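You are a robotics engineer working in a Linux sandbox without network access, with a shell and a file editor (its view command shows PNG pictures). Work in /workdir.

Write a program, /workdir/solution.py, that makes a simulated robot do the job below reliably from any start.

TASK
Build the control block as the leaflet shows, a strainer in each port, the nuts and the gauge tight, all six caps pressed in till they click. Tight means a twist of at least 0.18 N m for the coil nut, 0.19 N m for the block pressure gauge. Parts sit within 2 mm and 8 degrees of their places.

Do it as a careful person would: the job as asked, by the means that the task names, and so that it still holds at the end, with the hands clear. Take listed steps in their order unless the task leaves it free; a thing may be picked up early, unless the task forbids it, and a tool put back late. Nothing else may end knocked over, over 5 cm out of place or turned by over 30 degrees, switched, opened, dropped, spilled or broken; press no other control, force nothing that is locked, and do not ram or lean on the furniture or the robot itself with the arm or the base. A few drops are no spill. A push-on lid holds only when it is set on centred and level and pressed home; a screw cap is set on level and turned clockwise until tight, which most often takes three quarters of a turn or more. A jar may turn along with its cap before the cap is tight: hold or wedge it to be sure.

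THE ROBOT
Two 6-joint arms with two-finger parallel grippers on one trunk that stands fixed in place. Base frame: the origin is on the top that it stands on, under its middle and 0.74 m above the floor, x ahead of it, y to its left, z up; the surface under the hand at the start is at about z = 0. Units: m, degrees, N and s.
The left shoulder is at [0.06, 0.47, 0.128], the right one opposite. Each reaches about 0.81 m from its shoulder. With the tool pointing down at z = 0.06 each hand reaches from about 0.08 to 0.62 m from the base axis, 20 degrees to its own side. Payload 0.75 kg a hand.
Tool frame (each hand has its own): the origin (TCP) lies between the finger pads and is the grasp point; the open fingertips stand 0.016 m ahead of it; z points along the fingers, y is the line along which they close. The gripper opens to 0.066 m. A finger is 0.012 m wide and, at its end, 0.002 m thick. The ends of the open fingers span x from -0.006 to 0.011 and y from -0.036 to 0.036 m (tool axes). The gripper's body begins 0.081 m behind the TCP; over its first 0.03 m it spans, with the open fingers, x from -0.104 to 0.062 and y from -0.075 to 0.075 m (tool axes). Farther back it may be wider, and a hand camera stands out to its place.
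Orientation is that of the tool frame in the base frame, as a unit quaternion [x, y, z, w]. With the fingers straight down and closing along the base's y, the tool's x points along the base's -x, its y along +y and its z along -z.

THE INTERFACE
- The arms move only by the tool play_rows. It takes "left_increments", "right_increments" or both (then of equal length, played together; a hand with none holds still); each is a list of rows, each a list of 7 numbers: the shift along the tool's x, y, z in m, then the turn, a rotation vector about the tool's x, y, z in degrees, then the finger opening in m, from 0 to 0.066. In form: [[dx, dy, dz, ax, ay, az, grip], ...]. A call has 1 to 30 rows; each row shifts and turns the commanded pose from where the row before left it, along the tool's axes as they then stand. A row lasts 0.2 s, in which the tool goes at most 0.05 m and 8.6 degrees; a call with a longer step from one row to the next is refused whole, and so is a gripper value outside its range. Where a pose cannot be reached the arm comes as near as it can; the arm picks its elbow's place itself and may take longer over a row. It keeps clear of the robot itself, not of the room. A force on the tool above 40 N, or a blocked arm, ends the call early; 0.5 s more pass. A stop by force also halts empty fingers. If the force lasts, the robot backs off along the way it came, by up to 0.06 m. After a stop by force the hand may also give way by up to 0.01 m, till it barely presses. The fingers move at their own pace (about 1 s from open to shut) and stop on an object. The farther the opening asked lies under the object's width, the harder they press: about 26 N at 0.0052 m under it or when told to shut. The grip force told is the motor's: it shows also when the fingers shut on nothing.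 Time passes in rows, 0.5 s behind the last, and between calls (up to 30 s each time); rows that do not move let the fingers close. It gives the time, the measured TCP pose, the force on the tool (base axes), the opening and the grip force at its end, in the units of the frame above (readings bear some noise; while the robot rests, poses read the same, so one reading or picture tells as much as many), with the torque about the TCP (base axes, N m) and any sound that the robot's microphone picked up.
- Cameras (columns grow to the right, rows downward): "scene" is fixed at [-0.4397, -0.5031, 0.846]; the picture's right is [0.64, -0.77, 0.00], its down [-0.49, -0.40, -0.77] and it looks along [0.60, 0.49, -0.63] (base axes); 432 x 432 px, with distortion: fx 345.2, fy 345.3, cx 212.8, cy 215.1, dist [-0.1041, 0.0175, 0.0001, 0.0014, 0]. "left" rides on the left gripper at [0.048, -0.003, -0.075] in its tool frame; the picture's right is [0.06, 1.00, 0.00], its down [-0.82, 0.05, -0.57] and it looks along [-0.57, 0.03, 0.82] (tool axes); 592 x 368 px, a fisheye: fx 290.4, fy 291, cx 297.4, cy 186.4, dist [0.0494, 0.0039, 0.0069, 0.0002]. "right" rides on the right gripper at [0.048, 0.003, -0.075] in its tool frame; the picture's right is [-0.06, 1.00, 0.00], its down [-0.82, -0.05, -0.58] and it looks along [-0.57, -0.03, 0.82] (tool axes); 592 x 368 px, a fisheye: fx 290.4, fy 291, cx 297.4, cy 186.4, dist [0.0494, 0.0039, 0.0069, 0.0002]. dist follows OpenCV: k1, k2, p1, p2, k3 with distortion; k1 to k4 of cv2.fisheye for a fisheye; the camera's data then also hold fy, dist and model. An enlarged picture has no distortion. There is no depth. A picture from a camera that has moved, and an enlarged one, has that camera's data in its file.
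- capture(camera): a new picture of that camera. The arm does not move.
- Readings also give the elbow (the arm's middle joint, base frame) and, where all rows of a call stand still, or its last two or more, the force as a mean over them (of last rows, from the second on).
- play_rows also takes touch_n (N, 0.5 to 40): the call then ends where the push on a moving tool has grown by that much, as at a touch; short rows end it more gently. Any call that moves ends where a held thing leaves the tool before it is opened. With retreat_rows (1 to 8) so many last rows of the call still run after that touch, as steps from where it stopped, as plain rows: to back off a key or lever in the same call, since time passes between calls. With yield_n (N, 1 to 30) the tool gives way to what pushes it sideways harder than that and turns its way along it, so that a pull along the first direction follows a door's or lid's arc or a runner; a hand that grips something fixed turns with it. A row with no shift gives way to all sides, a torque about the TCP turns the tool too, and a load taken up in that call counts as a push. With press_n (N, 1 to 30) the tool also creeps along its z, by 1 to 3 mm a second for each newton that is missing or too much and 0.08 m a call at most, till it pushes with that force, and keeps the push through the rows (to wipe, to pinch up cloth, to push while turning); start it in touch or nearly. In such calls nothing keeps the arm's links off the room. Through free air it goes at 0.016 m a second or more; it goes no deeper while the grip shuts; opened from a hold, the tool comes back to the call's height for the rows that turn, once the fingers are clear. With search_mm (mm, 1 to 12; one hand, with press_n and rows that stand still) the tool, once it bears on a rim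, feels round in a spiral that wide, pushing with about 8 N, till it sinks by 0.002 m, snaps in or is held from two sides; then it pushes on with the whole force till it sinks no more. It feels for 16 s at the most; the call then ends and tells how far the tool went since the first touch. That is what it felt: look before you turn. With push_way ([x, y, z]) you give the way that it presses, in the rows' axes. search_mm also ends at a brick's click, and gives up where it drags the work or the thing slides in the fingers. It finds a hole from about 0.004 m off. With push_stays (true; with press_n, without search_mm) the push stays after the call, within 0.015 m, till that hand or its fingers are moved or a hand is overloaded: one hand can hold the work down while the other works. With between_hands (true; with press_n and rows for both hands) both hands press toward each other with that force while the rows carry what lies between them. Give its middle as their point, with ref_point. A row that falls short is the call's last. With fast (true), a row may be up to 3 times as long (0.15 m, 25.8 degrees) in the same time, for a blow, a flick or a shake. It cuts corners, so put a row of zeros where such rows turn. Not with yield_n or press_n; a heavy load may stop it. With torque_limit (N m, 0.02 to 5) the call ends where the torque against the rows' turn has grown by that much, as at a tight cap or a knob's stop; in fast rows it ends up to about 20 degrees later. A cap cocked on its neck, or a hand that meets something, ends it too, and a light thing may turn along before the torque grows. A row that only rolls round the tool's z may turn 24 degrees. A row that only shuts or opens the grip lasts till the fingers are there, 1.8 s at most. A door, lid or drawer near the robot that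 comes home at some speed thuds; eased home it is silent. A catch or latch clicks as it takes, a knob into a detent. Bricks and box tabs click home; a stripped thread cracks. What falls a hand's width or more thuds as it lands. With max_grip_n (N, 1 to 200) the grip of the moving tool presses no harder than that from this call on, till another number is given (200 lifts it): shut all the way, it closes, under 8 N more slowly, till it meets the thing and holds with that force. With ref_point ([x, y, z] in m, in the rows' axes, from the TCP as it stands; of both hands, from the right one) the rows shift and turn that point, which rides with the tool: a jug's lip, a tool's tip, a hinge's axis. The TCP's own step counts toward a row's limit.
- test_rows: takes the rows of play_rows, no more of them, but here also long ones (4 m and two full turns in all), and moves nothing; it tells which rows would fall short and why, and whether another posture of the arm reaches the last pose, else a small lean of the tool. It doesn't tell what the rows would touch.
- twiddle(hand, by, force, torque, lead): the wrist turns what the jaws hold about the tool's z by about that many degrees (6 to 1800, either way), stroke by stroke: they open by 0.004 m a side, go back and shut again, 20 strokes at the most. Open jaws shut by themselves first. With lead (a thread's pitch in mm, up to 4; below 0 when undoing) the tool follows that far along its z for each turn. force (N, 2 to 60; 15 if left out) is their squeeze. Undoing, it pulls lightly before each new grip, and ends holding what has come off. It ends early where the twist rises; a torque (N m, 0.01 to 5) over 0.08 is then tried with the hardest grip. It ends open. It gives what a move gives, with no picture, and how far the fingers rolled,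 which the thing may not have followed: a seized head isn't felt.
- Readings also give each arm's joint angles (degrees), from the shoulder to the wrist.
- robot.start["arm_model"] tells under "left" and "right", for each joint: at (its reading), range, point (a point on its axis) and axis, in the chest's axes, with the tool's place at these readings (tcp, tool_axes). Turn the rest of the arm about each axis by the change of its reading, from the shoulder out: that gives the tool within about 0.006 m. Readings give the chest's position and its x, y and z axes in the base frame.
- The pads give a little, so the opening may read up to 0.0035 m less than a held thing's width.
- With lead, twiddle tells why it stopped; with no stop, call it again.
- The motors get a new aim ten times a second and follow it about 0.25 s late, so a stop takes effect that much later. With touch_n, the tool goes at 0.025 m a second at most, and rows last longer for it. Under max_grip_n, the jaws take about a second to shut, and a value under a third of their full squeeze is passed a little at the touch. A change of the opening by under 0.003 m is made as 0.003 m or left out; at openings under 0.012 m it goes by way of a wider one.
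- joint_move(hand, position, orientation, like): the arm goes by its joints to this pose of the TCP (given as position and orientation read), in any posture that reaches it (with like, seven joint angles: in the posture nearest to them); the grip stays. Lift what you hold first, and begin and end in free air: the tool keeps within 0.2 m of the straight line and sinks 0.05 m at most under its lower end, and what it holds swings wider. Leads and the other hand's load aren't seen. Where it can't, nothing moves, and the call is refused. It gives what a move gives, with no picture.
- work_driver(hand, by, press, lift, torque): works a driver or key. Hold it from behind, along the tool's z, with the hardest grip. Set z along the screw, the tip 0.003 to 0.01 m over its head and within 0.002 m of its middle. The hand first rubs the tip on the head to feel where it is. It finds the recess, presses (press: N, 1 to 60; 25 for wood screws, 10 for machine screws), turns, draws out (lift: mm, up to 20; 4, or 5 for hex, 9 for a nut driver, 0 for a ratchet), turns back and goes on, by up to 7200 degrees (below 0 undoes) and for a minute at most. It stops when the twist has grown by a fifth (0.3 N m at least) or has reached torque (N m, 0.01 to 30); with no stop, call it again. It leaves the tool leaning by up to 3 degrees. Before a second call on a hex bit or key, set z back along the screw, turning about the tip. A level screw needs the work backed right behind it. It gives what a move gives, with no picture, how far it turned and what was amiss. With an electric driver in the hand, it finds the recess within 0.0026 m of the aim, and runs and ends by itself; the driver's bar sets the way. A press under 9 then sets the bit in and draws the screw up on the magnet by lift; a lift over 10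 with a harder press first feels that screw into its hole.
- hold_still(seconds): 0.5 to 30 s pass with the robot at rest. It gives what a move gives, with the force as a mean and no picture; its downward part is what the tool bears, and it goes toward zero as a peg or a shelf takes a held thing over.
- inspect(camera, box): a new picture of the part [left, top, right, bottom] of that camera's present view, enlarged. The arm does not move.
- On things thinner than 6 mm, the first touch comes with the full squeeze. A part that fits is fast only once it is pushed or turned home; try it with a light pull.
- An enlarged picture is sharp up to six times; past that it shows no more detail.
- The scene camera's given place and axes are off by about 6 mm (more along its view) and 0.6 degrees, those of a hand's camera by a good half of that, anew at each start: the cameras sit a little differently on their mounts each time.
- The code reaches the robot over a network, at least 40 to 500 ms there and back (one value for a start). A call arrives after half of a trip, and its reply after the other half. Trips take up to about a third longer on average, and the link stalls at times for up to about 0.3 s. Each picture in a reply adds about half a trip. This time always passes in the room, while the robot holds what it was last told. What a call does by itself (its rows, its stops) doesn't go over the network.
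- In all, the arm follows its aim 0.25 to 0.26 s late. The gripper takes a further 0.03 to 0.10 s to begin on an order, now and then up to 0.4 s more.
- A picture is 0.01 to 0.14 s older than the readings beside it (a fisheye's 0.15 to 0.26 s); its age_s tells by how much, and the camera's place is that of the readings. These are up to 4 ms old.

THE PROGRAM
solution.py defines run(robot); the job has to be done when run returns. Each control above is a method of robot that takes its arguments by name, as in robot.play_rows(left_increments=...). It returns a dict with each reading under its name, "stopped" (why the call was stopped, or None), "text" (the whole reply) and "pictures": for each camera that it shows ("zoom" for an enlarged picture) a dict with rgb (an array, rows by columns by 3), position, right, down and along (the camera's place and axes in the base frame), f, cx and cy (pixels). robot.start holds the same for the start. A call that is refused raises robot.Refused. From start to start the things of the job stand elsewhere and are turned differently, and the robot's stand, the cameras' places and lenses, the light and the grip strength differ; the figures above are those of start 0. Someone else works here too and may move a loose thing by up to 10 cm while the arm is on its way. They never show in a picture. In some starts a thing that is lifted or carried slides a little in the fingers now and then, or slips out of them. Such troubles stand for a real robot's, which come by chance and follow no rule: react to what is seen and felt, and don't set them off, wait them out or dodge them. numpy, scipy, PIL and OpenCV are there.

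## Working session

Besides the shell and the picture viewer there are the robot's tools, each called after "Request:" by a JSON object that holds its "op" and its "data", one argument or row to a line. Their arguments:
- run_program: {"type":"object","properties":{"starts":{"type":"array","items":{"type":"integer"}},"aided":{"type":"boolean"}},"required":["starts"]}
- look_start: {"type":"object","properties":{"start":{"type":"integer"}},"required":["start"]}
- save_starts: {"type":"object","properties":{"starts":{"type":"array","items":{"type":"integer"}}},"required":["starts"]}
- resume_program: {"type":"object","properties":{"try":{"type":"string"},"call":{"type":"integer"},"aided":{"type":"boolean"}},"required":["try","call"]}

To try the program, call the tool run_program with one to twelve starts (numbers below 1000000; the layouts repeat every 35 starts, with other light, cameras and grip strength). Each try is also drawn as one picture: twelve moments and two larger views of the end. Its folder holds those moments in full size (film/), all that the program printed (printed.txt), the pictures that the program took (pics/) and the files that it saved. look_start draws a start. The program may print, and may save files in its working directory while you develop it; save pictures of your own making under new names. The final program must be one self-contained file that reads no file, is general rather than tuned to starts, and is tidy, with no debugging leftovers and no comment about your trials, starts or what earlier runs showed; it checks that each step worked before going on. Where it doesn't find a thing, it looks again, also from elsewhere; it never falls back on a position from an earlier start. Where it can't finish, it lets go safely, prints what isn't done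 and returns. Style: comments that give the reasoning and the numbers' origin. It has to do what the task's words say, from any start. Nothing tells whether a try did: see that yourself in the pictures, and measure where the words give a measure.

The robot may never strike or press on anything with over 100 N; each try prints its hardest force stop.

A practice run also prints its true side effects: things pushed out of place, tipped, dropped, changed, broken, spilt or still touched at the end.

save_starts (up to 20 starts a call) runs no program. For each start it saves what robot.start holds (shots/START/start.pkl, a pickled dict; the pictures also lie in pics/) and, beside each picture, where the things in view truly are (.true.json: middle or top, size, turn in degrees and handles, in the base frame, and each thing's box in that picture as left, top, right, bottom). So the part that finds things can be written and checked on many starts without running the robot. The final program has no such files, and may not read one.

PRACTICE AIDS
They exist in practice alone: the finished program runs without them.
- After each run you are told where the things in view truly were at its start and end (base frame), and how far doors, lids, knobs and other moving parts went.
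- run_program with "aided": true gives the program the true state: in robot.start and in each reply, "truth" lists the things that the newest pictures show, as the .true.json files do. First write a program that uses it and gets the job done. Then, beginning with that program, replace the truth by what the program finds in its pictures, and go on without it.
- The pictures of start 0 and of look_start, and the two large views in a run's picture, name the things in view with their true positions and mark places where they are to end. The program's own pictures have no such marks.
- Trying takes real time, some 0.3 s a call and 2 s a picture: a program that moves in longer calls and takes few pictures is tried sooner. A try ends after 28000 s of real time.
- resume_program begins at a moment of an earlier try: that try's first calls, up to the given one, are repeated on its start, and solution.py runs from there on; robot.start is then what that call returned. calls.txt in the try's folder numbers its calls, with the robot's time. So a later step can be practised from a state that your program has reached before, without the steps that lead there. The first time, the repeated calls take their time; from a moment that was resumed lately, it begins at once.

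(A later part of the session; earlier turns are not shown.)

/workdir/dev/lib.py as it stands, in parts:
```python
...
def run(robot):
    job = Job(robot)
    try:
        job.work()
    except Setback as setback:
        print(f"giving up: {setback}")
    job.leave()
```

Request:
{"op": "run_program", "data": {
  "starts": [0,1,2,3,4,5,6,7,8,9],
  "aided": true
}}

```text
start 0: the program ran to its end; ended at 2039 s after 1041 calls; force stops 0; side effects: none; picture: runs/023_start0/film.png
truly, at the start (base frame, m): coil spacer middle [0.184, 0.102, 0.005], turned 27.0 degrees; valve coil middle [0.425, 0.115, 0.022], turned -122.0 degrees; port strainer middle [0.266, -0.265, 0.011], turned -142.0 degrees; coil spacer middle [0.276, 0.356, 0.005], turned -27.0 degrees; valve coil middle [0.43, 0.314, 0.022], turned 60.0 degrees; port strainer middle [0.159, -0.19, 0.011], turned 44.0 degrees; coil spacer middle [0.091, 0.331, 0.005], turned 29.0 degrees; valve coil middle [0.316, 0.483, 0.022], turned -22.0 degrees; port strainer middle [0.272, -0.313, 0.011], turned -31.0 degrees; coil nut middle [0.235, 0.102, 0.007], turned -87.0 degrees; terminal cap middle [0.223, -0.315, 0.01], turned 178.0 degrees; block port cap middle [0.079, 0.051, 0.012], turned -49.0 degrees; coil nut middle [0.056, 0.22, 0.007], turned 105.0 degrees; terminal cap middle [0.142, 0.018, 0.01], turned -8.0 degrees; block port cap middle [0.245, -0.18, 0.012], turned 159.0 degrees; coil nut middle [0.153, 0.279, 0.007], turned 60.0 degrees
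truly, at the end (base frame, m): coil spacer middle [0.345, 0.05, 0.07], turned -123.0 degrees; valve coil middle [0.333, 0.049, 0.096], turned -84.0 degrees; port strainer middle [0.284, -0.048, 0.036], turned 20.0 degrees; coil spacer middle [0.345, 0.115, 0.07], turned -107.0 degrees; valve coil middle [0.333, -0.015, 0.096], turned -90.0 degrees; port strainer middle [0.284, 0.083, 0.036], turned 33.0 degrees; coil spacer middle [0.345, -0.015, 0.07], turned -79.0 degrees; valve coil middle [0.334, 0.115, 0.096], turned -91.0 degrees; port strainer middle [0.284, 0.018, 0.036], turned -155.0 degrees; coil nut middle [0.345, -0.015, 0.125], turned -166.0 degrees; terminal cap middle [0.313, -0.015, 0.106], turned -76.0 degrees; block port cap middle [0.284, 0.017, 0.061], turned -126.0 degrees; coil nut middle [0.345, 0.115, 0.125], turned -156.0 degrees; terminal cap middle [0.313, 0.047, 0.106], turned 170.0 degrees; block port cap middle [0.284, -0.048, 0.061], turned -89.0 degrees; coil nut middle [0.345, 0.05, 0.125], turned 168.0 degrees
228 strainer: the strainer is not as it was seen before
424 port cap: the fingers did not shut on the port cap as they should
858 coil: no free way for the arm
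921 coil: stopped in row 6 (left hand): the held thing left the tool; the commanded pose is now the measured one
done [3, 3, 1, 3, 3, 3, 3] setbacks 4 sim 2039 real 2303 cpu 89

start 1: the program ran to its end; ended at 1697 s after 1017 calls; force stops 1, the hardest at 57 N; side effects: none; picture: runs/023_start1/film.png
truly, at the start (base frame, m): coil spacer middle [0.264, 0.238, 0.005], turned 81.0 degrees; valve coil middle [0.496, 0.319, 0.022], turned 53.0 degrees; port strainer middle [0.487, -0.282, 0.011], turned -114.0 degrees; coil spacer middle [0.092, 0.166, 0.005], turned 141.0 degrees; valve coil middle [0.256, 0.169, 0.022], turned 103.0 degrees; port strainer middle [0.166, -0.048, 0.011], turned -133.0 degrees; coil spacer middle [0.264, 0.333, 0.005], turned -77.0 degrees; valve coil middle [0.046, 0.255, 0.022], turned -124.0 degrees; port strainer middle [0.407, -0.023, 0.011], turned -130.0 degrees; coil nut middle [0.416, 0.034, 0.007], turned -67.0 degrees; terminal cap middle [0.266, -0.293, 0.01], turned -68.0 degrees; block port cap middle [0.155, -0.106, 0.012], turned -6.0 degrees; coil nut middle [0.162, 0.138, 0.007], turned 146.0 degrees; terminal cap middle [0.225, -0.445, 0.01], turned 17.0 degrees; block port cap middle [0.406, -0.491, 0.012], turned 98.0 degrees; coil nut middle [0.427, 0.208, 0.007], turned 75.0 degrees
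truly, at the end (base frame, m): coil spacer middle [0.345, 0.0, 0.07], turned -129.0 degrees; valve coil middle [0.334, 0.0, 0.096], turned -90.0 degrees; port strainer middle [0.284, -0.097, 0.036], turned -113.0 degrees; coil spacer middle [0.345, -0.065, 0.07], turned 10.0 degrees; valve coil middle [0.333, -0.065, 0.096], turned -90.0 degrees; port strainer middle [0.284, -0.033, 0.036], turned -146.0 degrees; coil spacer middle [0.346, 0.065, 0.07], turned -77.0 degrees; valve coil middle [0.334, 0.065, 0.096], turned -90.0 degrees; port strainer middle [0.284, 0.033, 0.036], turned 156.0 degrees; coil nut middle [0.345, -0.065, 0.125], turned 22.0 degrees; terminal cap middle [0.314, 0.066, 0.106], turned 175.0 degrees; block port cap middle [0.284, 0.032, 0.061], turned 103.0 degrees; coil nut middle [0.345, 0.0, 0.125], turned -121.0 degrees; terminal cap middle [0.314, 0.0, 0.106], turned -126.0 degrees; block port cap middle [0.284, -0.098, 0.061], turned -3.0 degrees; coil nut middle [0.345, 0.065, 0.125], turned -146.0 degrees
207 strainer: the strainer is not as it was seen before
664 spacer: no free way for the arm
done [3, 3, 1, 3, 3, 3, 3] setbacks 2 sim 1698 real 1968 cpu 81

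start 2: the program ran to its end; ended at 1754 s after 960 calls; force stops 0; side effects: none; picture: runs/023_start2/film.png
truly, at the start (base frame, m): coil spacer middle [0.081, 0.049, 0.005], turned 117.0 degrees; valve coil middle [0.352, 0.28, 0.022], turned -152.0 degrees; port strainer middle [0.413, 0.119, 0.011], turned -99.0 degrees; coil spacer middle [0.216, 0.096, 0.005], turned 148.0 degrees; valve coil middle [0.252, 0.368, 0.022], turned 60.0 degrees; port strainer middle [0.138, 0.073, 0.011], turned 159.0 degrees; coil spacer middle [0.27, 0.535, 0.005], turned 59.0 degrees; valve coil middle [0.433, 0.523, 0.022], turned 19.0 degrees; port strainer middle [0.447, -0.064, 0.011], turned -7.0 degrees; coil nut middle [0.238, 0.189, 0.007], turned -116.0 degrees; terminal cap middle [0.422, 0.059, 0.01], turned -38.0 degrees; block port cap middle [0.401, -0.089, 0.012], turned -136.0 degrees; coil nut middle [0.264, 0.305, 0.007], turned 172.0 degrees; terminal cap middle [0.225, -0.119, 0.01], turned 1.0 degrees; block port cap middle [0.113, -0.241, 0.012], turned -104.0 degrees; coil nut middle [0.127, 0.279, 0.007], turned 157.0 degrees
truly, at the end (base frame, m): valve coil middle [0.334, 0.035, 0.096], turned -87.0 degrees; port strainer middle [0.284, 0.068, 0.036], turned 89.0 degrees; coil spacer middle [0.345, 0.1, 0.07], turned -23.0 degrees; valve coil middle [0.334, 0.165, 0.096], turned -90.0 degrees; coil spacer middle [0.345, 0.035, 0.07], turned 10.0 degrees; valve coil middle [0.334, 0.1, 0.096], turned -90.0 degrees; port strainer middle [0.284, 0.002, 0.036], turned 123.0 degrees; coil nut middle [0.345, 0.035, 0.125], turned -88.0 degrees; terminal cap middle [0.422, 0.059, 0.01], turned -38.0 degrees; block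 port cap middle [0.284, 0.133, 0.061], turned 129.0 degrees; coil nut middle [0.345, 0.165, 0.125], turned 139.0 degrees; terminal cap middle [0.314, 0.165, 0.106], turned 22.0 degrees; block port cap middle [0.284, 0.003, 0.061], turned -100.0 degrees; coil nut middle [0.345, 0.1, 0.125], turned -39.0 degrees; terminal cap middle [0.212, 0.025, 0.01], turned 97.0 degrees; block port cap middle [0.284, 0.067, 0.061], turned 7.0 degrees
271 strainer: the strainer has slid in the fingers
420 port cap: the fingers did not shut on the port cap as they should
434 port cap: the fingers did not shut on the port cap as they should
900 nut: the nut has slid in the fingers
done [3, 3, 1, 3, 3, 3, 0] setbacks 16 sim 1754 real 2048 cpu 61

start 3: the program ran to its end; ended at 2157 s after 1241 calls; force stops 4, the hardest at 60 N; side effects: none; picture: runs/023_start3/film.png
truly, at the start (base frame, m): coil spacer middle [0.425, 0.348, 0.005], turned 159.0 degrees; valve coil middle [0.311, 0.299, 0.022], turned 111.0 degrees; port strainer middle [0.474, -0.332, 0.011], turned 5.0 degrees; coil spacer middle [0.161, 0.11, 0.005], turned 71.0 degrees; valve coil middle [0.48, 0.443, 0.022], turned 73.0 degrees; port strainer middle [0.07, -0.336, 0.011], turned -84.0 degrees; coil spacer middle [0.332, 0.388, 0.005], turned 145.0 degrees; valve coil middle [0.332, 0.554, 0.022], turned 137.0 degrees; port strainer middle [0.403, 0.114, 0.011], turned 44.0 degrees; coil nut middle [0.399, 0.164, 0.007], turned 38.0 degrees; terminal cap middle [0.279, -0.388, 0.01], turned -23.0 degrees; block port cap middle [0.435, 0.009, 0.012], turned -101.0 degrees; coil nut middle [0.234, 0.126, 0.007], turned -120.0 degrees; terminal cap middle [0.08, 0.142, 0.01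], turned 111.0 degrees; block port cap middle [0.175, -0.027, 0.012], turned 56.0 degrees; coil nut middle [0.141, 0.256, 0.007], turned -126.0 degrees
truly, at the end (base frame, m): coil spacer middle [0.345, 0.035, 0.07], turned -11.0 degrees; valve coil middle [0.334, 0.1, 0.096], turned -91.0 degrees; coil spacer middle [0.345, 0.165, 0.07], turned -78.0 degrees; valve coil middle [0.333, 0.165, 0.096], turned -90.0 degrees; coil spacer middle [0.345, 0.1, 0.07], turned 125.0 degrees; valve coil middle [0.334, 0.035, 0.096], turned -91.0 degrees; port strainer middle [0.284, 0.067, 0.036], turned -101.0 degrees; coil nut middle [0.345, 0.165, 0.125], turned 46.0 degrees; terminal cap middle [0.313, 0.166, 0.106], turned 154.0 degrees; block port cap middle [0.284, 0.002, 0.061], turned -159.0 degrees; coil nut middle [0.345, 0.035, 0.125], turned 87.0 degrees; terminal cap middle [0.314, 0.035, 0.106], turned 125.0 degrees; block port cap middle [0.284, 0.067, 0.061], turned -74.0 degrees; coil nut middle [0.345, 0.1, 0.125], turned 175.0 degrees; terminal cap middle [0.314, 0.101, 0.106], turned -111.0 degrees; block port cap middle [0.284, 0.132, 0.061], turned 135.0 degrees
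224 strainer: the strainer has slid in the fingers
266 strainer: stopped (right hand): the arm was blocked (hand on the robot's body); the commanded pose is now the 
1340 nut: stopped (left hand): the force on the tool passed its limit at 44 N (the readings are from after the stop
1556 nut: stopped (left hand): the force on the tool passed its limit at 40 N (the readings are from after the stop
done [3, 3, 1, 3, 3, 3, 3] setbacks 11 sim 2157 real 2299 cpu 100

start 4: the program ran to its end; ended at 1976 s after 981 calls; force stops 2, the hardest at 58 N; side effects: none; picture: runs/023_start4/film.png
truly, at the start (base frame, m): coil spacer middle [0.223, 0.235, 0.005], turned 65.0 degrees; valve coil middle [0.153, 0.295, 0.022], turned 166.0 degrees; port strainer middle [0.107, -0.089, 0.011], turned -150.0 degrees; coil spacer middle [0.241, 0.136, 0.005], turned -127.0 degrees; valve coil middle [0.056, 0.207, 0.022], turned -23.0 degrees; port strainer middle [0.341, -0.197, 0.011], turned 102.0 degrees; coil spacer middle [0.316, 0.179, 0.005], turned -42.0 degrees; valve coil middle [0.438, 0.414, 0.022], turned 167.0 degrees; port strainer middle [0.113, -0.178, 0.011], turned -24.0 degrees; coil nut middle [0.184, 0.093, 0.007], turned 11.0 degrees; terminal cap middle [0.164, -0.328, 0.01], turned -128.0 degrees; block port cap middle [0.125, 0.009, 0.012], turned 48.0 degrees; coil nut middle [0.289, 0.245, 0.007], turned -163.0 degrees; terminal cap middle [0.21, -0.455, 0.01], turned -176.0 degrees; block port cap middle [0.194, -0.076, 0.012], turned 23.0 degrees; coil nut middle [0.413, 0.227, 0.007], turned -150.0 degrees
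truly, at the end (base frame, m): coil spacer middle [0.345, -0.065, 0.07], turned -45.0 degrees; valve coil middle [0.333, 0.0, 0.096], turned -90.0 degrees; port strainer middle [0.284, 0.032, 0.036], turned -19.0 degrees; coil spacer middle [0.345, 0.0, 0.07], turned -108.0 degrees; valve coil middle [0.334, 0.065, 0.096], turned -90.0 degrees; coil spacer middle [0.345, 0.065, 0.07], turned -52.0 degrees; valve coil middle [0.333, -0.066, 0.096], turned -84.0 degrees; port strainer middle [0.284, -0.033, 0.036], turned 13.0 degrees; coil nut middle [0.345, -0.065, 0.125], turned -155.0 degrees; terminal cap middle [0.314, 0.065, 0.106], turned -53.0 degrees; block port cap middle [0.284, 0.032, 0.061], turned 156.0 degrees; coil nut middle [0.345, 0.0, 0.125], turned -145.0 degrees; terminal cap middle [0.313, 0.0, 0.106], turned 170.0 degrees; block port cap middle [0.284, -0.033, 0.061], turned 133.0 degrees; coil nut middle [0.345, 0.065, 0.125], turned -124.0 degrees; terminal cap middle [0.313, -0.068, 0.106], turned 10.0 degrees
398 port cap: the port cap is not as it was seen before
763 spacer: no free way for the arm
1382 nut: stopped (left hand): the force on the tool passed its limit at 44 N (the readings are from after the stop
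done [3, 3, 1, 3, 3, 3, 3] setbacks 3 sim 1976 real 2147 cpu 74

start 5: the program ran to its end; ended at 1653 s after 985 calls; force stops 0; side effects: none; picture: runs/023_start5/film.png
truly, at the start (base frame, m): coil spacer middle [0.337, 0.327, 0.005], turned -21.0 degrees; valve coil middle [0.091, 0.212, 0.022], turned -95.0 degrees; port strainer middle [0.427, -0.219, 0.011], turned -174.0 degrees; coil spacer middle [0.336, 0.469, 0.005], turned -118.0 degrees; valve coil middle [0.159, 0.281, 0.022], turned -178.0 degrees; port strainer middle [0.39, -0.316, 0.011], turned -22.0 degrees; coil spacer middle [0.364, 0.22, 0.005], turned 103.0 degrees; valve coil middle [0.023, 0.291, 0.022], turned -60.0 degrees; port strainer middle [0.085, -0.046, 0.011], turned 95.0 degrees; coil nut middle [0.147, -0.064, 0.007], turned -4.0 degrees; terminal cap middle [0.16, 0.145, 0.01], turned -164.0 degrees; block port cap middle [0.147, -0.136, 0.012], turned 167.0 degrees; coil nut middle [0.362, 0.107, 0.007], turned 72.0 degrees; terminal cap middle [0.163, -0.329, 0.01], turned 168.0 degrees; block port cap middle [-0.018, -0.145, 0.012], turned 29.0 degrees; coil nut middle [0.472, 0.404, 0.007], turned -89.0 degrees
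truly, at the end (base frame, m): coil spacer middle [0.295, 0.05, 0.07], turned -1.0 degrees; valve coil middle [0.283, 0.115, 0.096], turned -91.0 degrees; port strainer middle [0.234, -0.047, 0.036], turned -29.0 degrees; coil spacer middle [0.295, 0.115, 0.07], turned -28.0 degrees; valve coil middle [0.283, -0.016, 0.096], turned -86.0 degrees; port strainer middle [0.234, 0.018, 0.036], turned 111.0 degrees; coil spacer middle [0.295, -0.015, 0.07], turned -38.0 degrees; valve coil middle [0.283, 0.05, 0.096], turned -90.0 degrees; port strainer middle [0.234, 0.083, 0.036], turned -50.0 degrees; coil nut middle [0.295, -0.015, 0.125], turned -124.0 degrees; terminal cap middle [0.263, -0.017, 0.106], turned -10.0 degrees; block port cap middle [0.234, 0.017, 0.061], turned 5.0 degrees; coil nut middle [0.295, 0.05, 0.125], turned -130.0 degrees; terminal cap middle [0.263, 0.115, 0.106], turned 9.0 degrees; block port cap middle [0.234, -0.048, 0.061], turned -31.0 degrees; coil nut middle [0.295, 0.115, 0.125], turned -119.0 degrees
223 strainer: the strainer is not as it was seen before
378 port cap: the port cap has slid in the fingers
439 port cap: the fingers did not shut on the port cap as they should
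669 spacer: no free way for the arm
done [3, 3, 1, 3, 3, 3, 3] setbacks 5 sim 1653 real 1948 cpu 75

start 6: the program ran to its end; ended at 1695 s after 1007 calls; force stops 0; side effects: none; picture: runs/023_start6/film.png
truly, at the start (base frame, m): coil spacer middle [0.09, 0.04, 0.005], turned 89.0 degrees; valve coil middle [0.21, 0.117, 0.022], turned -142.0 degrees; port strainer middle [0.225, -0.26, 0.011], turned 130.0 degrees; coil spacer middle [0.119, 0.339, 0.005], turned -31.0 degrees; valve coil middle [0.413, 0.383, 0.022], turned 43.0 degrees; port strainer middle [0.244, -0.116, 0.011], turned 130.0 degrees; coil spacer middle [0.216, 0.2, 0.005], turned -155.0 degrees; valve coil middle [0.311, 0.419, 0.022], turned 93.0 degrees; port strainer middle [0.163, -0.308, 0.011], turned 128.0 degrees; coil nut middle [0.405, 0.106, 0.007], turned 157.0 degrees; terminal cap middle [0.4, 0.055, 0.009], turned -70.0 degrees; block port cap middle [0.198, -0.092, 0.012], turned 163.0 degrees; coil nut middle [0.249, 0.273, 0.007], turned 75.0 degrees; terminal cap middle [0.177, -0.005, 0.01], turned -106.0 degrees; block port cap middle [0.085, -0.17, 0.012], turned 8.0 degrees; coil nut middle [0.24, 0.406, 0.007], turned -137.0 degrees
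truly, at the end (base frame, m): coil spacer middle [0.346, 0.035, 0.07], turned -121.0 degrees; valve coil middle [0.334, 0.035, 0.096], turned -90.0 degrees; port strainer middle [0.284, 0.002, 0.036], turned 134.0 degrees; coil spacer middle [0.345, 0.099, 0.07], turned 17.0 degrees; valve coil middle [0.334, 0.165, 0.096], turned -91.0 degrees; port strainer middle [0.284, 0.132, 0.036], turned 107.0 degrees; coil spacer middle [0.345, 0.165, 0.07], turned -136.0 degrees; valve coil middle [0.334, 0.1, 0.096], turned -90.0 degrees; coil nut middle [0.345, 0.1, 0.125], turned 4.0 degrees; terminal cap middle [0.314, 0.1, 0.106], turned -161.0 degrees; block port cap middle [0.284, 0.132, 0.061], turned 163.0 degrees; coil nut middle [0.345, 0.035, 0.125], turned -65.0 degrees; terminal cap middle [0.314, 0.036, 0.106], turned -171.0 degrees; block port cap middle [0.284, 0.067, 0.061], turned -93.0 degrees; coil nut middle [0.345, 0.165, 0.125], turned -59.0 degrees; terminal cap middle [0.314, 0.165, 0.106], turned 20.0 degrees
200 strainer: the strainer is not as it was seen before
255 strainer: the fingers did not shut on the strainer as they should
714 spacer: no free way for the arm
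755 coil: no free way for the arm
done [3, 3, 1, 3, 3, 3, 3] setbacks 4 sim 1695 real 1944 cpu 84

start 7: the program ran to its end; ended at 1907 s after 999 calls; force stops 0; side effects: none; picture: runs/023_start7/film.png
truly, at the start (base frame, m): coil spacer middle [0.31, 0.233, 0.005], turned 155.0 degrees; valve coil middle [0.212, -0.076, 0.022], turned 171.0 degrees; port strainer middle [0.154, -0.129, 0.011], turned -60.0 degrees; coil spacer middle [0.582, 0.282, 0.005], turned -18.0 degrees; valve coil middle [0.402, 0.188, 0.022], turned 113.0 degrees; port strainer middle [0.453, 0.049, 0.011], turned -10.0 degrees; coil spacer middle [0.391, 0.291, 0.005], turned -176.0 degrees; valve coil middle [0.061, 0.288, 0.022], turned -160.0 degrees; port strainer middle [0.206, -0.352, 0.011], turned -152.0 degrees; coil nut middle [0.297, 0.47, 0.007], turned 169.0 degrees; terminal cap middle [0.195, -0.158, 0.01], turned 162.0 degrees; block port cap middle [0.405, -0.074, 0.012], turned -2.0 degrees; coil nut middle [0.479, 0.287, 0.007], turned -33.0 degrees; terminal cap middle [0.128, -0.068, 0.01], turned 0.0 degrees; block port cap middle [0.41, -0.164, 0.012], turned -69.0 degrees; coil nut middle [0.257, 0.182, 0.007], turned 145.0 degrees
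truly, at the end (base frame, m): coil spacer middle [0.345, -0.065, 0.07], turned 84.0 degrees; valve coil middle [0.334, -0.065, 0.096], turned -90.0 degrees; port strainer middle [0.284, -0.033, 0.036], turned 160.0 degrees; coil spacer middle [0.345, 0.0, 0.07], turned 4.0 degrees; valve coil middle [0.334, 0.065, 0.096], turned -90.0 degrees; port strainer middle [0.284, 0.033, 0.036], turned 56.0 degrees; coil spacer middle [0.345, 0.065, 0.07], turned -166.0 degrees; valve coil middle [0.333, 0.0, 0.096], turned -91.0 degrees; port strainer middle [0.284, -0.097, 0.036], turned 140.0 degrees; coil nut middle [0.345, 0.0, 0.125], turned -70.0 degrees; terminal cap middle [0.314, 0.065, 0.106], turned 12.0 degrees; block port cap middle [0.284, -0.033, 0.061], turned -31.0 degrees; coil nut middle [0.345, 0.065, 0.125], turned 155.0 degrees; terminal cap middle [0.313, 0.001, 0.106], turned -19.0 degrees; block port cap middle [0.284, 0.032, 0.061], turned -146.0 degrees; coil nut middle [0.345, -0.065, 0.125], turned 93.0 degrees
260 strainer: the strainer has slid in the fingers
458 port cap: the port cap has slid in the fingers
736 spacer: no free way for the arm
done [3, 3, 1, 3, 3, 3, 3] setbacks 3 sim 1907 real 2147 cpu 84

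start 8: the program ran to its end; ended at 2065 s after 1225 calls; force stops 5, the hardest at 40 N; side effects: none; picture: runs/023_start8/film.png
truly, at the start (base frame, m): coil spacer middle [0.29, 0.455, 0.005], turned 7.0 degrees; valve coil middle [0.277, 0.344, 0.022], turned 21.0 degrees; port strainer middle [0.31, -0.412, 0.011], turned 114.0 degrees; coil spacer middle [0.124, 0.31, 0.005], turned 25.0 degrees; valve coil middle [0.392, 0.214, 0.022], turned 140.0 degrees; port strainer middle [0.183, -0.303, 0.011], turned 100.0 degrees; coil spacer middle [0.344, 0.302, 0.005], turned -161.0 degrees; valve coil middle [0.411, 0.433, 0.022], turned -146.0 degrees; port strainer middle [0.131, -0.304, 0.011], turned 79.0 degrees; coil nut middle [0.188, 0.345, 0.007], turned 179.0 degrees; terminal cap middle [0.402, -0.135, 0.01], turned -80.0 degrees; block port cap middle [0.214, -0.454, 0.012], turned 28.0 degrees; coil nut middle [0.485, 0.286, 0.007], turned -116.0 degrees; terminal cap middle [0.284, -0.248, 0.01], turned -96.0 degrees; block port cap middle [0.199, 0.076, 0.012], turned 163.0 degrees; coil nut middle [0.214, 0.237, 0.007], turned 53.0 degrees
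truly, at the end (base frame, m): coil spacer middle [0.345, -0.015, 0.07], turned -73.0 degrees; valve coil middle [0.334, 0.05, 0.096], turned -90.0 degrees; port strainer middle [0.284, 0.017, 0.036], turned -124.0 degrees; coil spacer middle [0.345, 0.05, 0.07], turned 74.0 degrees; valve coil middle [0.334, 0.115, 0.096], turned -90.0 degrees; port strainer middle [0.284, -0.047, 0.036], turned 101.0 degrees; coil spacer middle [0.346, 0.115, 0.07], turned 69.0 degrees; valve coil middle [0.334, -0.015, 0.096], turned -90.0 degrees; port strainer middle [0.284, 0.083, 0.036], turned 101.0 degrees; coil nut middle [0.345, 0.05, 0.125], turned 57.0 degrees; terminal cap middle [0.402, -0.135, 0.01], turned -80.0 degrees; block port cap middle [0.284, -0.048, 0.061], turned -41.0 degrees; coil nut middle [0.345, 0.115, 0.125], turned 68.0 degrees; terminal cap middle [0.314, 0.115, 0.106], turned 22.0 degrees; block port cap middle [0.284, 0.082, 0.061], turned -77.0 degrees; coil nut middle [0.345, -0.015, 0.125], turned -140.0 degrees
408 port cap: the fingers did not shut on the port cap as they should
434 port cap: the fingers did not shut on the port cap as they should
446 port cap: the fingers did not shut on the port cap as they should
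467 port cap: the fingers did not shut on the port cap as they should
done [3, 3, 1, 3, 3, 3, 1] setbacks 20 sim 2065 real 2265 cpu 74

start 9: the program ran to its end; ended at 2694 s after 1206 calls; force stops 0; side effects: none; picture: runs/023_start9/film.png
truly, at the start (base frame, m): coil spacer middle [0.241, 0.223, 0.005], turned 162.0 degrees; valve coil middle [0.468, 0.3, 0.022], turned 2.0 degrees; port strainer middle [0.439, -0.008, 0.011], turned 6.0 degrees; coil spacer middle [0.168, 0.079, 0.005], turned -96.0 degrees; valve coil middle [0.298, 0.343, 0.022], turned -180.0 degrees; port strainer middle [0.433, -0.102, 0.011], turned 123.0 degrees; coil spacer middle [0.029, 0.146, 0.005], turned 25.0 degrees; valve coil middle [0.352, 0.25, 0.022], turned 134.0 degrees; port strainer middle [0.255, -0.247, 0.011], turned 179.0 degrees; coil nut middle [0.249, 0.424, 0.007], turned 93.0 degrees; terminal cap middle [0.489, -0.347, 0.01], turned 99.0 degrees; block port cap middle [0.154, 0.008, 0.012], turned -145.0 degrees; coil nut middle [0.126, 0.284, 0.007], turned -174.0 degrees; terminal cap middle [0.128, -0.264, 0.01], turned 114.0 degrees; block port cap middle [0.219, -0.361, 0.012], turned -117.0 degrees; coil nut middle [0.084, 0.111, 0.007], turned -117.0 degrees
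truly, at the end (base frame, m): coil spacer middle [0.345, 0.0, 0.07], turned 22.0 degrees; valve coil middle [0.334, 0.0, 0.096], turned -90.0 degrees; port strainer middle [0.284, -0.098, 0.036], turned -168.0 degrees; coil spacer middle [0.345, -0.066, 0.07], turned -176.0 degrees; valve coil middle [0.334, 0.065, 0.096], turned -90.0 degrees; port strainer middle [0.284, 0.032, 0.036], turned -125.0 degrees; coil spacer middle [0.345, 0.064, 0.07], turned -106.0 degrees; valve coil middle [0.469, 0.064, 0.018], turned -164.0 degrees; port strainer middle [0.284, -0.033, 0.036], turned 82.0 degrees; coil nut middle [0.249, 0.424, 0.007], turned 93.0 degrees; terminal cap middle [0.489, -0.347, 0.01], turned 99.0 degrees; block port cap middle [0.284, -0.033, 0.061], turned 135.0 degrees; coil nut middle [0.126, 0.284, 0.007], turned -174.0 degrees; terminal cap middle [0.128, -0.264, 0.01], turned 114.0 degrees; block port cap middle [0.284, -0.098, 0.061], turned 61.0 degrees; coil nut middle [0.084, 0.111, 0.007], turned -117.0 degrees
321 strainer: the strainer has slid in the fingers
941 coil: stopped in row 8 (left hand): the held thing left the tool; the commanded pose is now the measured one
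1148 coil: none is to be seen
1348 coil: none is to be seen
done [3, 3, 1, 3, 2, 0, 0] setbacks 13 sim 2694 real 2550 cpu 133
```

```bash
cd /workdir
for s in 0 1 2 3 4 5 6 7 8 9; do echo "== $s"; grep -h "PRINT\|!!\|REFUSED\|CRASH" runs/023_start$s/log.txt | grep -v "heard: snap$" | sed 's/; the commanded pose is now the measured one//; s/(the readings are from after the stop[^)]*)//; s/PRINT //' | cut -c1-135 | awk '{k=$0; sub(/^ *[0-9]+ /,"",k); if(k==p){n++}else{if(n)print "   x"n+1; print; n=0}; p=k} END{if(n)print "   x"n+1}'; done
```

```text
== 0
 228 strainer: the strainer is not as it was seen before
 424 port cap: the fingers did not shut on the port cap as they should
 858 coil: no free way for the arm
 920 !! stopped in row 6 (left): the held thing left the tool
 921 coil: stopped in row 6 (left hand): the held thing left the tool
== 1
 207 strainer: the strainer is not as it was seen before
 664 spacer: no free way for the arm
1204 !! stops so far: 1, the hardest at 57 N|stopped in row 8 (left): the force on the tool passed its limit at 57 N 
1474 !! heard: snap|stops so far: 1, the hardest at 57 N
   x3
== 2
 271 strainer: the strainer has slid in the fingers
 420 port cap: the fingers did not shut on the port cap as they should
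   x2
 900 nut: the nut has slid in the fingers
1532 terminal cap: no click was heard
   x11
1750 giving up: no click was heard
== 3
 224 strainer: the strainer has slid in the fingers
 250 REFUSED joint_move it found no way there; nothing moved
 251 !! right hand out of reach, approached as far as the arm can: row 1 (row 1: the arm would meet the robot's body; short by 0.004 m 
 252 REFUSED joint_move it found no way there; nothing moved
   x2
 258 !! right hand out of reach, approached as far as the arm can: row 1 (row 1: the arm would meet the robot's body; short by 0.004 m 
 258 REFUSED joint_move it found no way there; nothing moved
 259 !! right hand out of reach, approached as far as the arm can: row 1 (row 1: the arm would meet the robot's body; short by 0.008 m 
 259 REFUSED joint_move it found no way there; nothing moved
 266 !! stops so far: 1|stopped (right): the arm was blocked (hand on the robot's body)
 266 strainer: stopped (right hand): the arm was blocked (hand on the robot's body)
 430 !! heard: snap|stops so far: 1
   x3
1337 !! stops so far: 2, the hardest at 59 N|stopped in row 8 (left): the force on the tool passed its limit at 59 N 
1340 !! stops so far: 3, the hardest at 59 N|stopped (left): the force on the tool passed its limit at 44 N 
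1340 nut: stopped (left hand): the force on the tool passed its limit at 44 N 
1552 !! stops so far: 4, the hardest at 60 N|stopped in row 8 (left): the force on the tool passed its limit at 60 N 
1555 !! stops so far: 5, the hardest at 60 N|stopped (left): the force on the tool passed its limit at 40 N 
1556 nut: stopped (left hand): the force on the tool passed its limit at 40 N 
1603 REFUSED joint_move it found no way there; nothing moved
   x2
1608 !! right hand out of reach, approached as far as the arm can: row 1 (row 1: the arm would meet the robot's body; short by 0.01 m a
1608 REFUSED joint_move it found no way there; nothing moved
1609 !! right hand out of reach, approached as far as the arm can: row 1 (row 1: the arm would meet the robot's body; short by 0.009 m 
1609 REFUSED joint_move it found no way there; nothing moved
   x6
1620 terminal cap: the fingers did not shut on the terminal cap as they should
1702 !! heard: snap|stops so far: 5, the hardest at 60 N
1724 !! right hand out of reach, approached as far as the arm can: row 1 (row 1: the arm would meet the robot's body; short by 0.011 m 
1724 REFUSED joint_move it found no way there; nothing moved
1725 !! right hand out of reach, approached as far as the arm can: row 1 (row 1: the arm would meet the robot's body; short by 0.01 m a
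1725 REFUSED joint_move it found no way there; nothing moved
   x6
1738 terminal cap: the fingers did not shut on the terminal cap as they should
1756 !! right hand out of reach, approached as far as the arm can: row 1 (row 1: the arm would meet the robot's body; short by 0.004 m 
1756 REFUSED joint_move it found no way there; nothing moved
1757 !! right hand out of reach, approached as far as the arm can: row 1 (row 1: the arm would meet the robot's body; short by 0.009 m 
1757 REFUSED joint_move it found no way there; nothing moved
   x6
1766 terminal cap: the fingers did not shut on the terminal cap as they should
1777 !! right hand out of reach, approached as far as the arm can: row 1 (row 1: the arm would meet the robot's body; short by 0.004 m 
1777 REFUSED joint_move it found no way there; nothing moved
1778 !! right hand out of reach, approached as far as the arm can: row 1 (row 1: the arm would meet the robot's body; short by 0.009 m 
1778 REFUSED joint_move it found no way there; nothing moved
   x6
1788 terminal cap: the fingers did not shut on the terminal cap as they should
1798 REFUSED joint_move it found no way there; nothing moved
   x6
1808 !! right hand out of reach, approached as far as the arm can: row 1 (row 1: the arm would meet the robot's body; short by 0.008 m 
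1808 REFUSED joint_move it found no way there; nothing moved
1810 !! right hand out of reach, approached as far as the arm can: row 2 (row 2: the arm would meet the robot's body; short by 0.003 m 
1811 REFUSED joint_move it found no way there; nothing moved
1812 !! right hand out of reach, approached as far as the arm can: row 1 (row 1: the arm would meet the robot's body; short by 0.009 m 
1813 !! right hand out of reach, approached as far as the arm can: row 1 (row 1: the arm would meet the robot's body; short by 0.01 m a
1813 REFUSED joint_move it found no way there; nothing moved
1815 !! right hand out of reach, approached as far as the arm can: row 4 (row 4: the arm would meet the robot's body; short by 0.004 m 
1815 REFUSED joint_move it found no way there; nothing moved
   x6
1830 terminal cap: the fingers did not shut on the terminal cap as they should
1845 REFUSED joint_move it found no way there; nothing moved
   x11
1871 terminal cap: the hand does not get to its place
1885 !! right hand out of reach, approached as far as the arm can: row 1 (row 1: the arm would meet the robot's body; short by 0.006 m 
1885 REFUSED joint_move it found no way there; nothing moved
1886 !! right hand out of reach, approached as far as the arm can: row 1 (row 1: the arm would meet the robot's body; short by 0.008 m 
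1886 REFUSED joint_move it found no way there; nothing moved
   x6
1896 terminal cap: the fingers did not shut on the terminal cap as they should
1912 REFUSED joint_move it found no way there; nothing moved
1914 !! right hand out of reach, approached as far as the arm can: row 1 (row 1: the arm would meet the robot's body; short by 0.005 m 
1915 REFUSED joint_move it found no way there; nothing moved
   x2
1919 !! right hand out of reach, approached as far as the arm can: row 1 (row 1: the arm would meet the robot's body; short by 0.006 m 
1920 REFUSED joint_move it found no way there; nothing moved
1921 !! right hand out of reach, approached as far as the arm can: row 1 (row 1: the arm would meet the robot's body; short by 0.007 m 
1990 !! heard: snap|stops so far: 5, the hardest at 60 N
   x2
== 4
 398 port cap: the port cap is not as it was seen before
 763 spacer: no free way for the arm
1379 !! stops so far: 1, the hardest at 58 N|stopped in row 7 (left): the force on the tool passed its limit at 58 N 
1381 !! stops so far: 2, the hardest at 58 N|stopped (left): the force on the tool passed its limit at 44 N 
1382 nut: stopped (left hand): the force on the tool passed its limit at 44 N 
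1764 !! heard: snap|stops so far: 2, the hardest at 58 N
   x3
== 5
 223 strainer: the strainer is not as it was seen before
 378 port cap: the port cap has slid in the fingers
 413 REFUSED joint_move it found no way there; nothing moved
 414 !! right hand out of reach, approached as far as the arm can: row 1 (row 1: the arm would meet the robot's body; short by 0.008 m 
 414 REFUSED joint_move it found no way there; nothing moved
   x10
 425 !! right hand out of reach, approached as far as the arm can: row 1 (row 1: the arm would meet the robot's body; short by 0.005 m 
 425 REFUSED joint_move it found no way there; nothing moved
 427 !! right hand out of reach, approached as far as the arm can: row 4 (row 4: the arm would meet the robot's body; short by 0.006 m 
 427 REFUSED joint_move it found no way there; nothing moved
   x6
 439 port cap: the fingers did not shut on the port cap as they should
 669 spacer: no free way for the arm
 825 coil: the coil has slid in the fingers
== 6
 200 strainer: the strainer is not as it was seen before
 246 REFUSED joint_move it found no way there; nothing moved
 247 !! right hand out of reach, approached as far as the arm can: row 1 (row 1: the arm would meet the robot's body; short by 0.008 m 
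 247 REFUSED joint_move it found no way there; nothing moved
   x6
 255 strainer: the fingers did not shut on the strainer as they should
 266 REFUSED joint_move it found no way there; nothing moved
 267 !! right hand out of reach, approached as far as the arm can: row 1 (row 1: the arm would meet the robot's body; short by 0.005 m 
 268 REFUSED joint_move it found no way there; nothing moved
 269 !! right hand out of reach, approached as far as the arm can: row 1 (row 1: the arm would meet the robot's body; short by 0.005 m 
 270 REFUSED joint_move it found no way there; nothing moved
   x2
 714 spacer: no free way for the arm
 755 coil: no free way for the arm
== 7
 260 strainer: the strainer has slid in the fingers
 458 port cap: the port cap has slid in the fingers
 736 spacer: no free way for the arm
== 8
 390 REFUSED joint_move it found no way there; nothing moved
 391 !! right hand out of reach, approached as far as the arm can: row 1 (row 1: the arm would meet the robot's body; short by 0.005 m 
 392 REFUSED joint_move it found no way there; nothing moved
 395 !! right hand out of reach, approached as far as the arm can: row 1 (row 1: the arm would meet the robot's body; short by 0.007 m 
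 395 REFUSED joint_move it found no way there; nothing moved
 396 !! right hand out of reach, approached as far as the arm can: row 1 (row 1: the arm would meet the robot's body; short by 0.008 m 
 396 REFUSED joint_move it found no way there; nothing moved
   x6
 408 port cap: the fingers did not shut on the port cap as they should
 416 REFUSED joint_move it found no way there; nothing moved
   x2
 421 !! right hand out of reach, approached as far as the arm can: row 1 (row 1: the arm would meet the robot's body; short by 0.007 m 
 421 REFUSED joint_move it found no way there; nothing moved
 422 !! right hand out of reach, approached as far as the arm can: row 1 (row 1: the arm would meet the robot's body; short by 0.008 m 
 422 REFUSED joint_move it found no way there; nothing moved
   x6
 434 port cap: the fingers did not shut on the port cap as they should
   x2
 456 !! right hand out of reach, approached as far as the arm can: row 1 (row 1: the arm would meet the robot's body; short by 0.004 m 
 456 REFUSED joint_move it found no way there; nothing moved
 458 !! right hand out of reach, approached as far as the arm can: row 1 (row 1: the arm would meet the robot's body; short by 0.009 m 
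 458 REFUSED joint_move it found no way there; nothing moved
   x6
 467 port cap: the fingers did not shut on the port cap as they should
 475 REFUSED joint_move it found no way there; nothing moved
   x2
 479 !! right hand out of reach, approached as far as the arm can: row 1 (row 1: the arm would meet the robot's body; short by 0.005 m 
 480 REFUSED joint_move it found no way there; nothing moved
   x2
 486 !! right hand out of reach, approached as far as the arm can: row 1 (row 1: the arm would meet the robot's body; short by 0.008 m 
 486 REFUSED joint_move it found no way there; nothing moved
 487 !! right hand out of reach, approached as far as the arm can: row 1 (row 1: the arm would meet the robot's body; short by 0.008 m 
 487 REFUSED joint_move it found no way there; nothing moved
   x6
 498 port cap: the fingers did not shut on the port cap as they should
 509 !! right hand out of reach, approached as far as the arm can: row 1 (row 1: the arm would meet the robot's body; short by 0.004 m 
 509 REFUSED joint_move it found no way there; nothing moved
 510 !! right hand out of reach, approached as far as the arm can: row 1 (row 1: the arm would meet the robot's body; short by 0.008 m 
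 510 REFUSED joint_move it found no way there; nothing moved
   x6
 519 port cap: the fingers did not shut on the port cap as they should
 527 REFUSED joint_move it found no way there; nothing moved
   x2
 531 !! right hand out of reach, approached as far as the arm can: row 1 (row 1: the arm would meet the robot's body; short by 0.004 m 
 532 REFUSED joint_move it found no way there; nothing moved
   x2
 538 !! right hand out of reach, approached as far as the arm can: row 1 (row 1: the arm would meet the robot's body; short by 0.008 m 
 538 REFUSED joint_move it found no way there; nothing moved
 539 !! right hand out of reach, approached as far as the arm can: row 1 (row 1: the arm would meet the robot's body; short by 0.008 m 
 539 REFUSED joint_move it found no way there; nothing moved
   x6
 550 port cap: the fingers did not shut on the port cap as they should
 563 REFUSED joint_move it found no way there; nothing moved
 564 !! right hand out of reach, approached as far as the arm can: row 1 (row 1: the arm would meet the robot's body; short by 0.009 m 
 564 REFUSED joint_move it found no way there; nothing moved
 846 spacer: no free way for the arm
1676 !! heard: pop
1842 terminal cap: no click was heard
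   x2
1888 !! stops so far: 1, the hardest at 40 N|stopped in row 5 (left): the force on the tool passed its limit at 40 N 
1888 terminal cap: stopped in row 5 (left hand): the force on the tool passed its limit at 40 N 
1914 terminal cap: no click was heard
   x2
1951 !! stops so far: 2, the hardest at 40 N|stopped in row 5 (left): the force on the tool passed its limit at 40 N 
1952 terminal cap: stopped in row 5 (left hand): the force on the tool passed its limit at 40 N 
1978 terminal cap: no click was heard
   x2
2022 !! stops so far: 3, the hardest at 40 N|stopped in row 5 (left): the force on the tool passed its limit at 40 N 
2023 terminal cap: stopped in row 5 (left hand): the force on the tool passed its limit at 40 N 
2038 !! stops so far: 4, the hardest at 40 N|stopped in row 5 (left): the force on the tool passed its limit at 40 N 
2039 terminal cap: stopped in row 5 (left hand): the force on the tool passed its limit at 40 N 
2054 !! stops so far: 5, the hardest at 40 N|stopped in row 5 (left): the force on the tool passed its limit at 40 N 
2055 terminal cap: stopped in row 5 (left hand): the force on the tool passed its limit at 40 N 
2058 giving up: stopped in row 5 (left hand): the force on the tool passed its limit at 40 N 
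== 9
 321 strainer: the strainer has slid in the fingers
 940 !! heard: thud|stopped in row 8 (left): the held thing left the tool
 941 coil: stopped in row 8 (left hand): the held thing left the tool
1148 coil: none is to be seen
   x2
1428 coil: the coil is not as it was seen before
1638 coil: none is to be seen
   x5
2506 coil: the coil is not as it was seen before
2687 coil: none is to be seen
2687 giving up: none is to be seen
```

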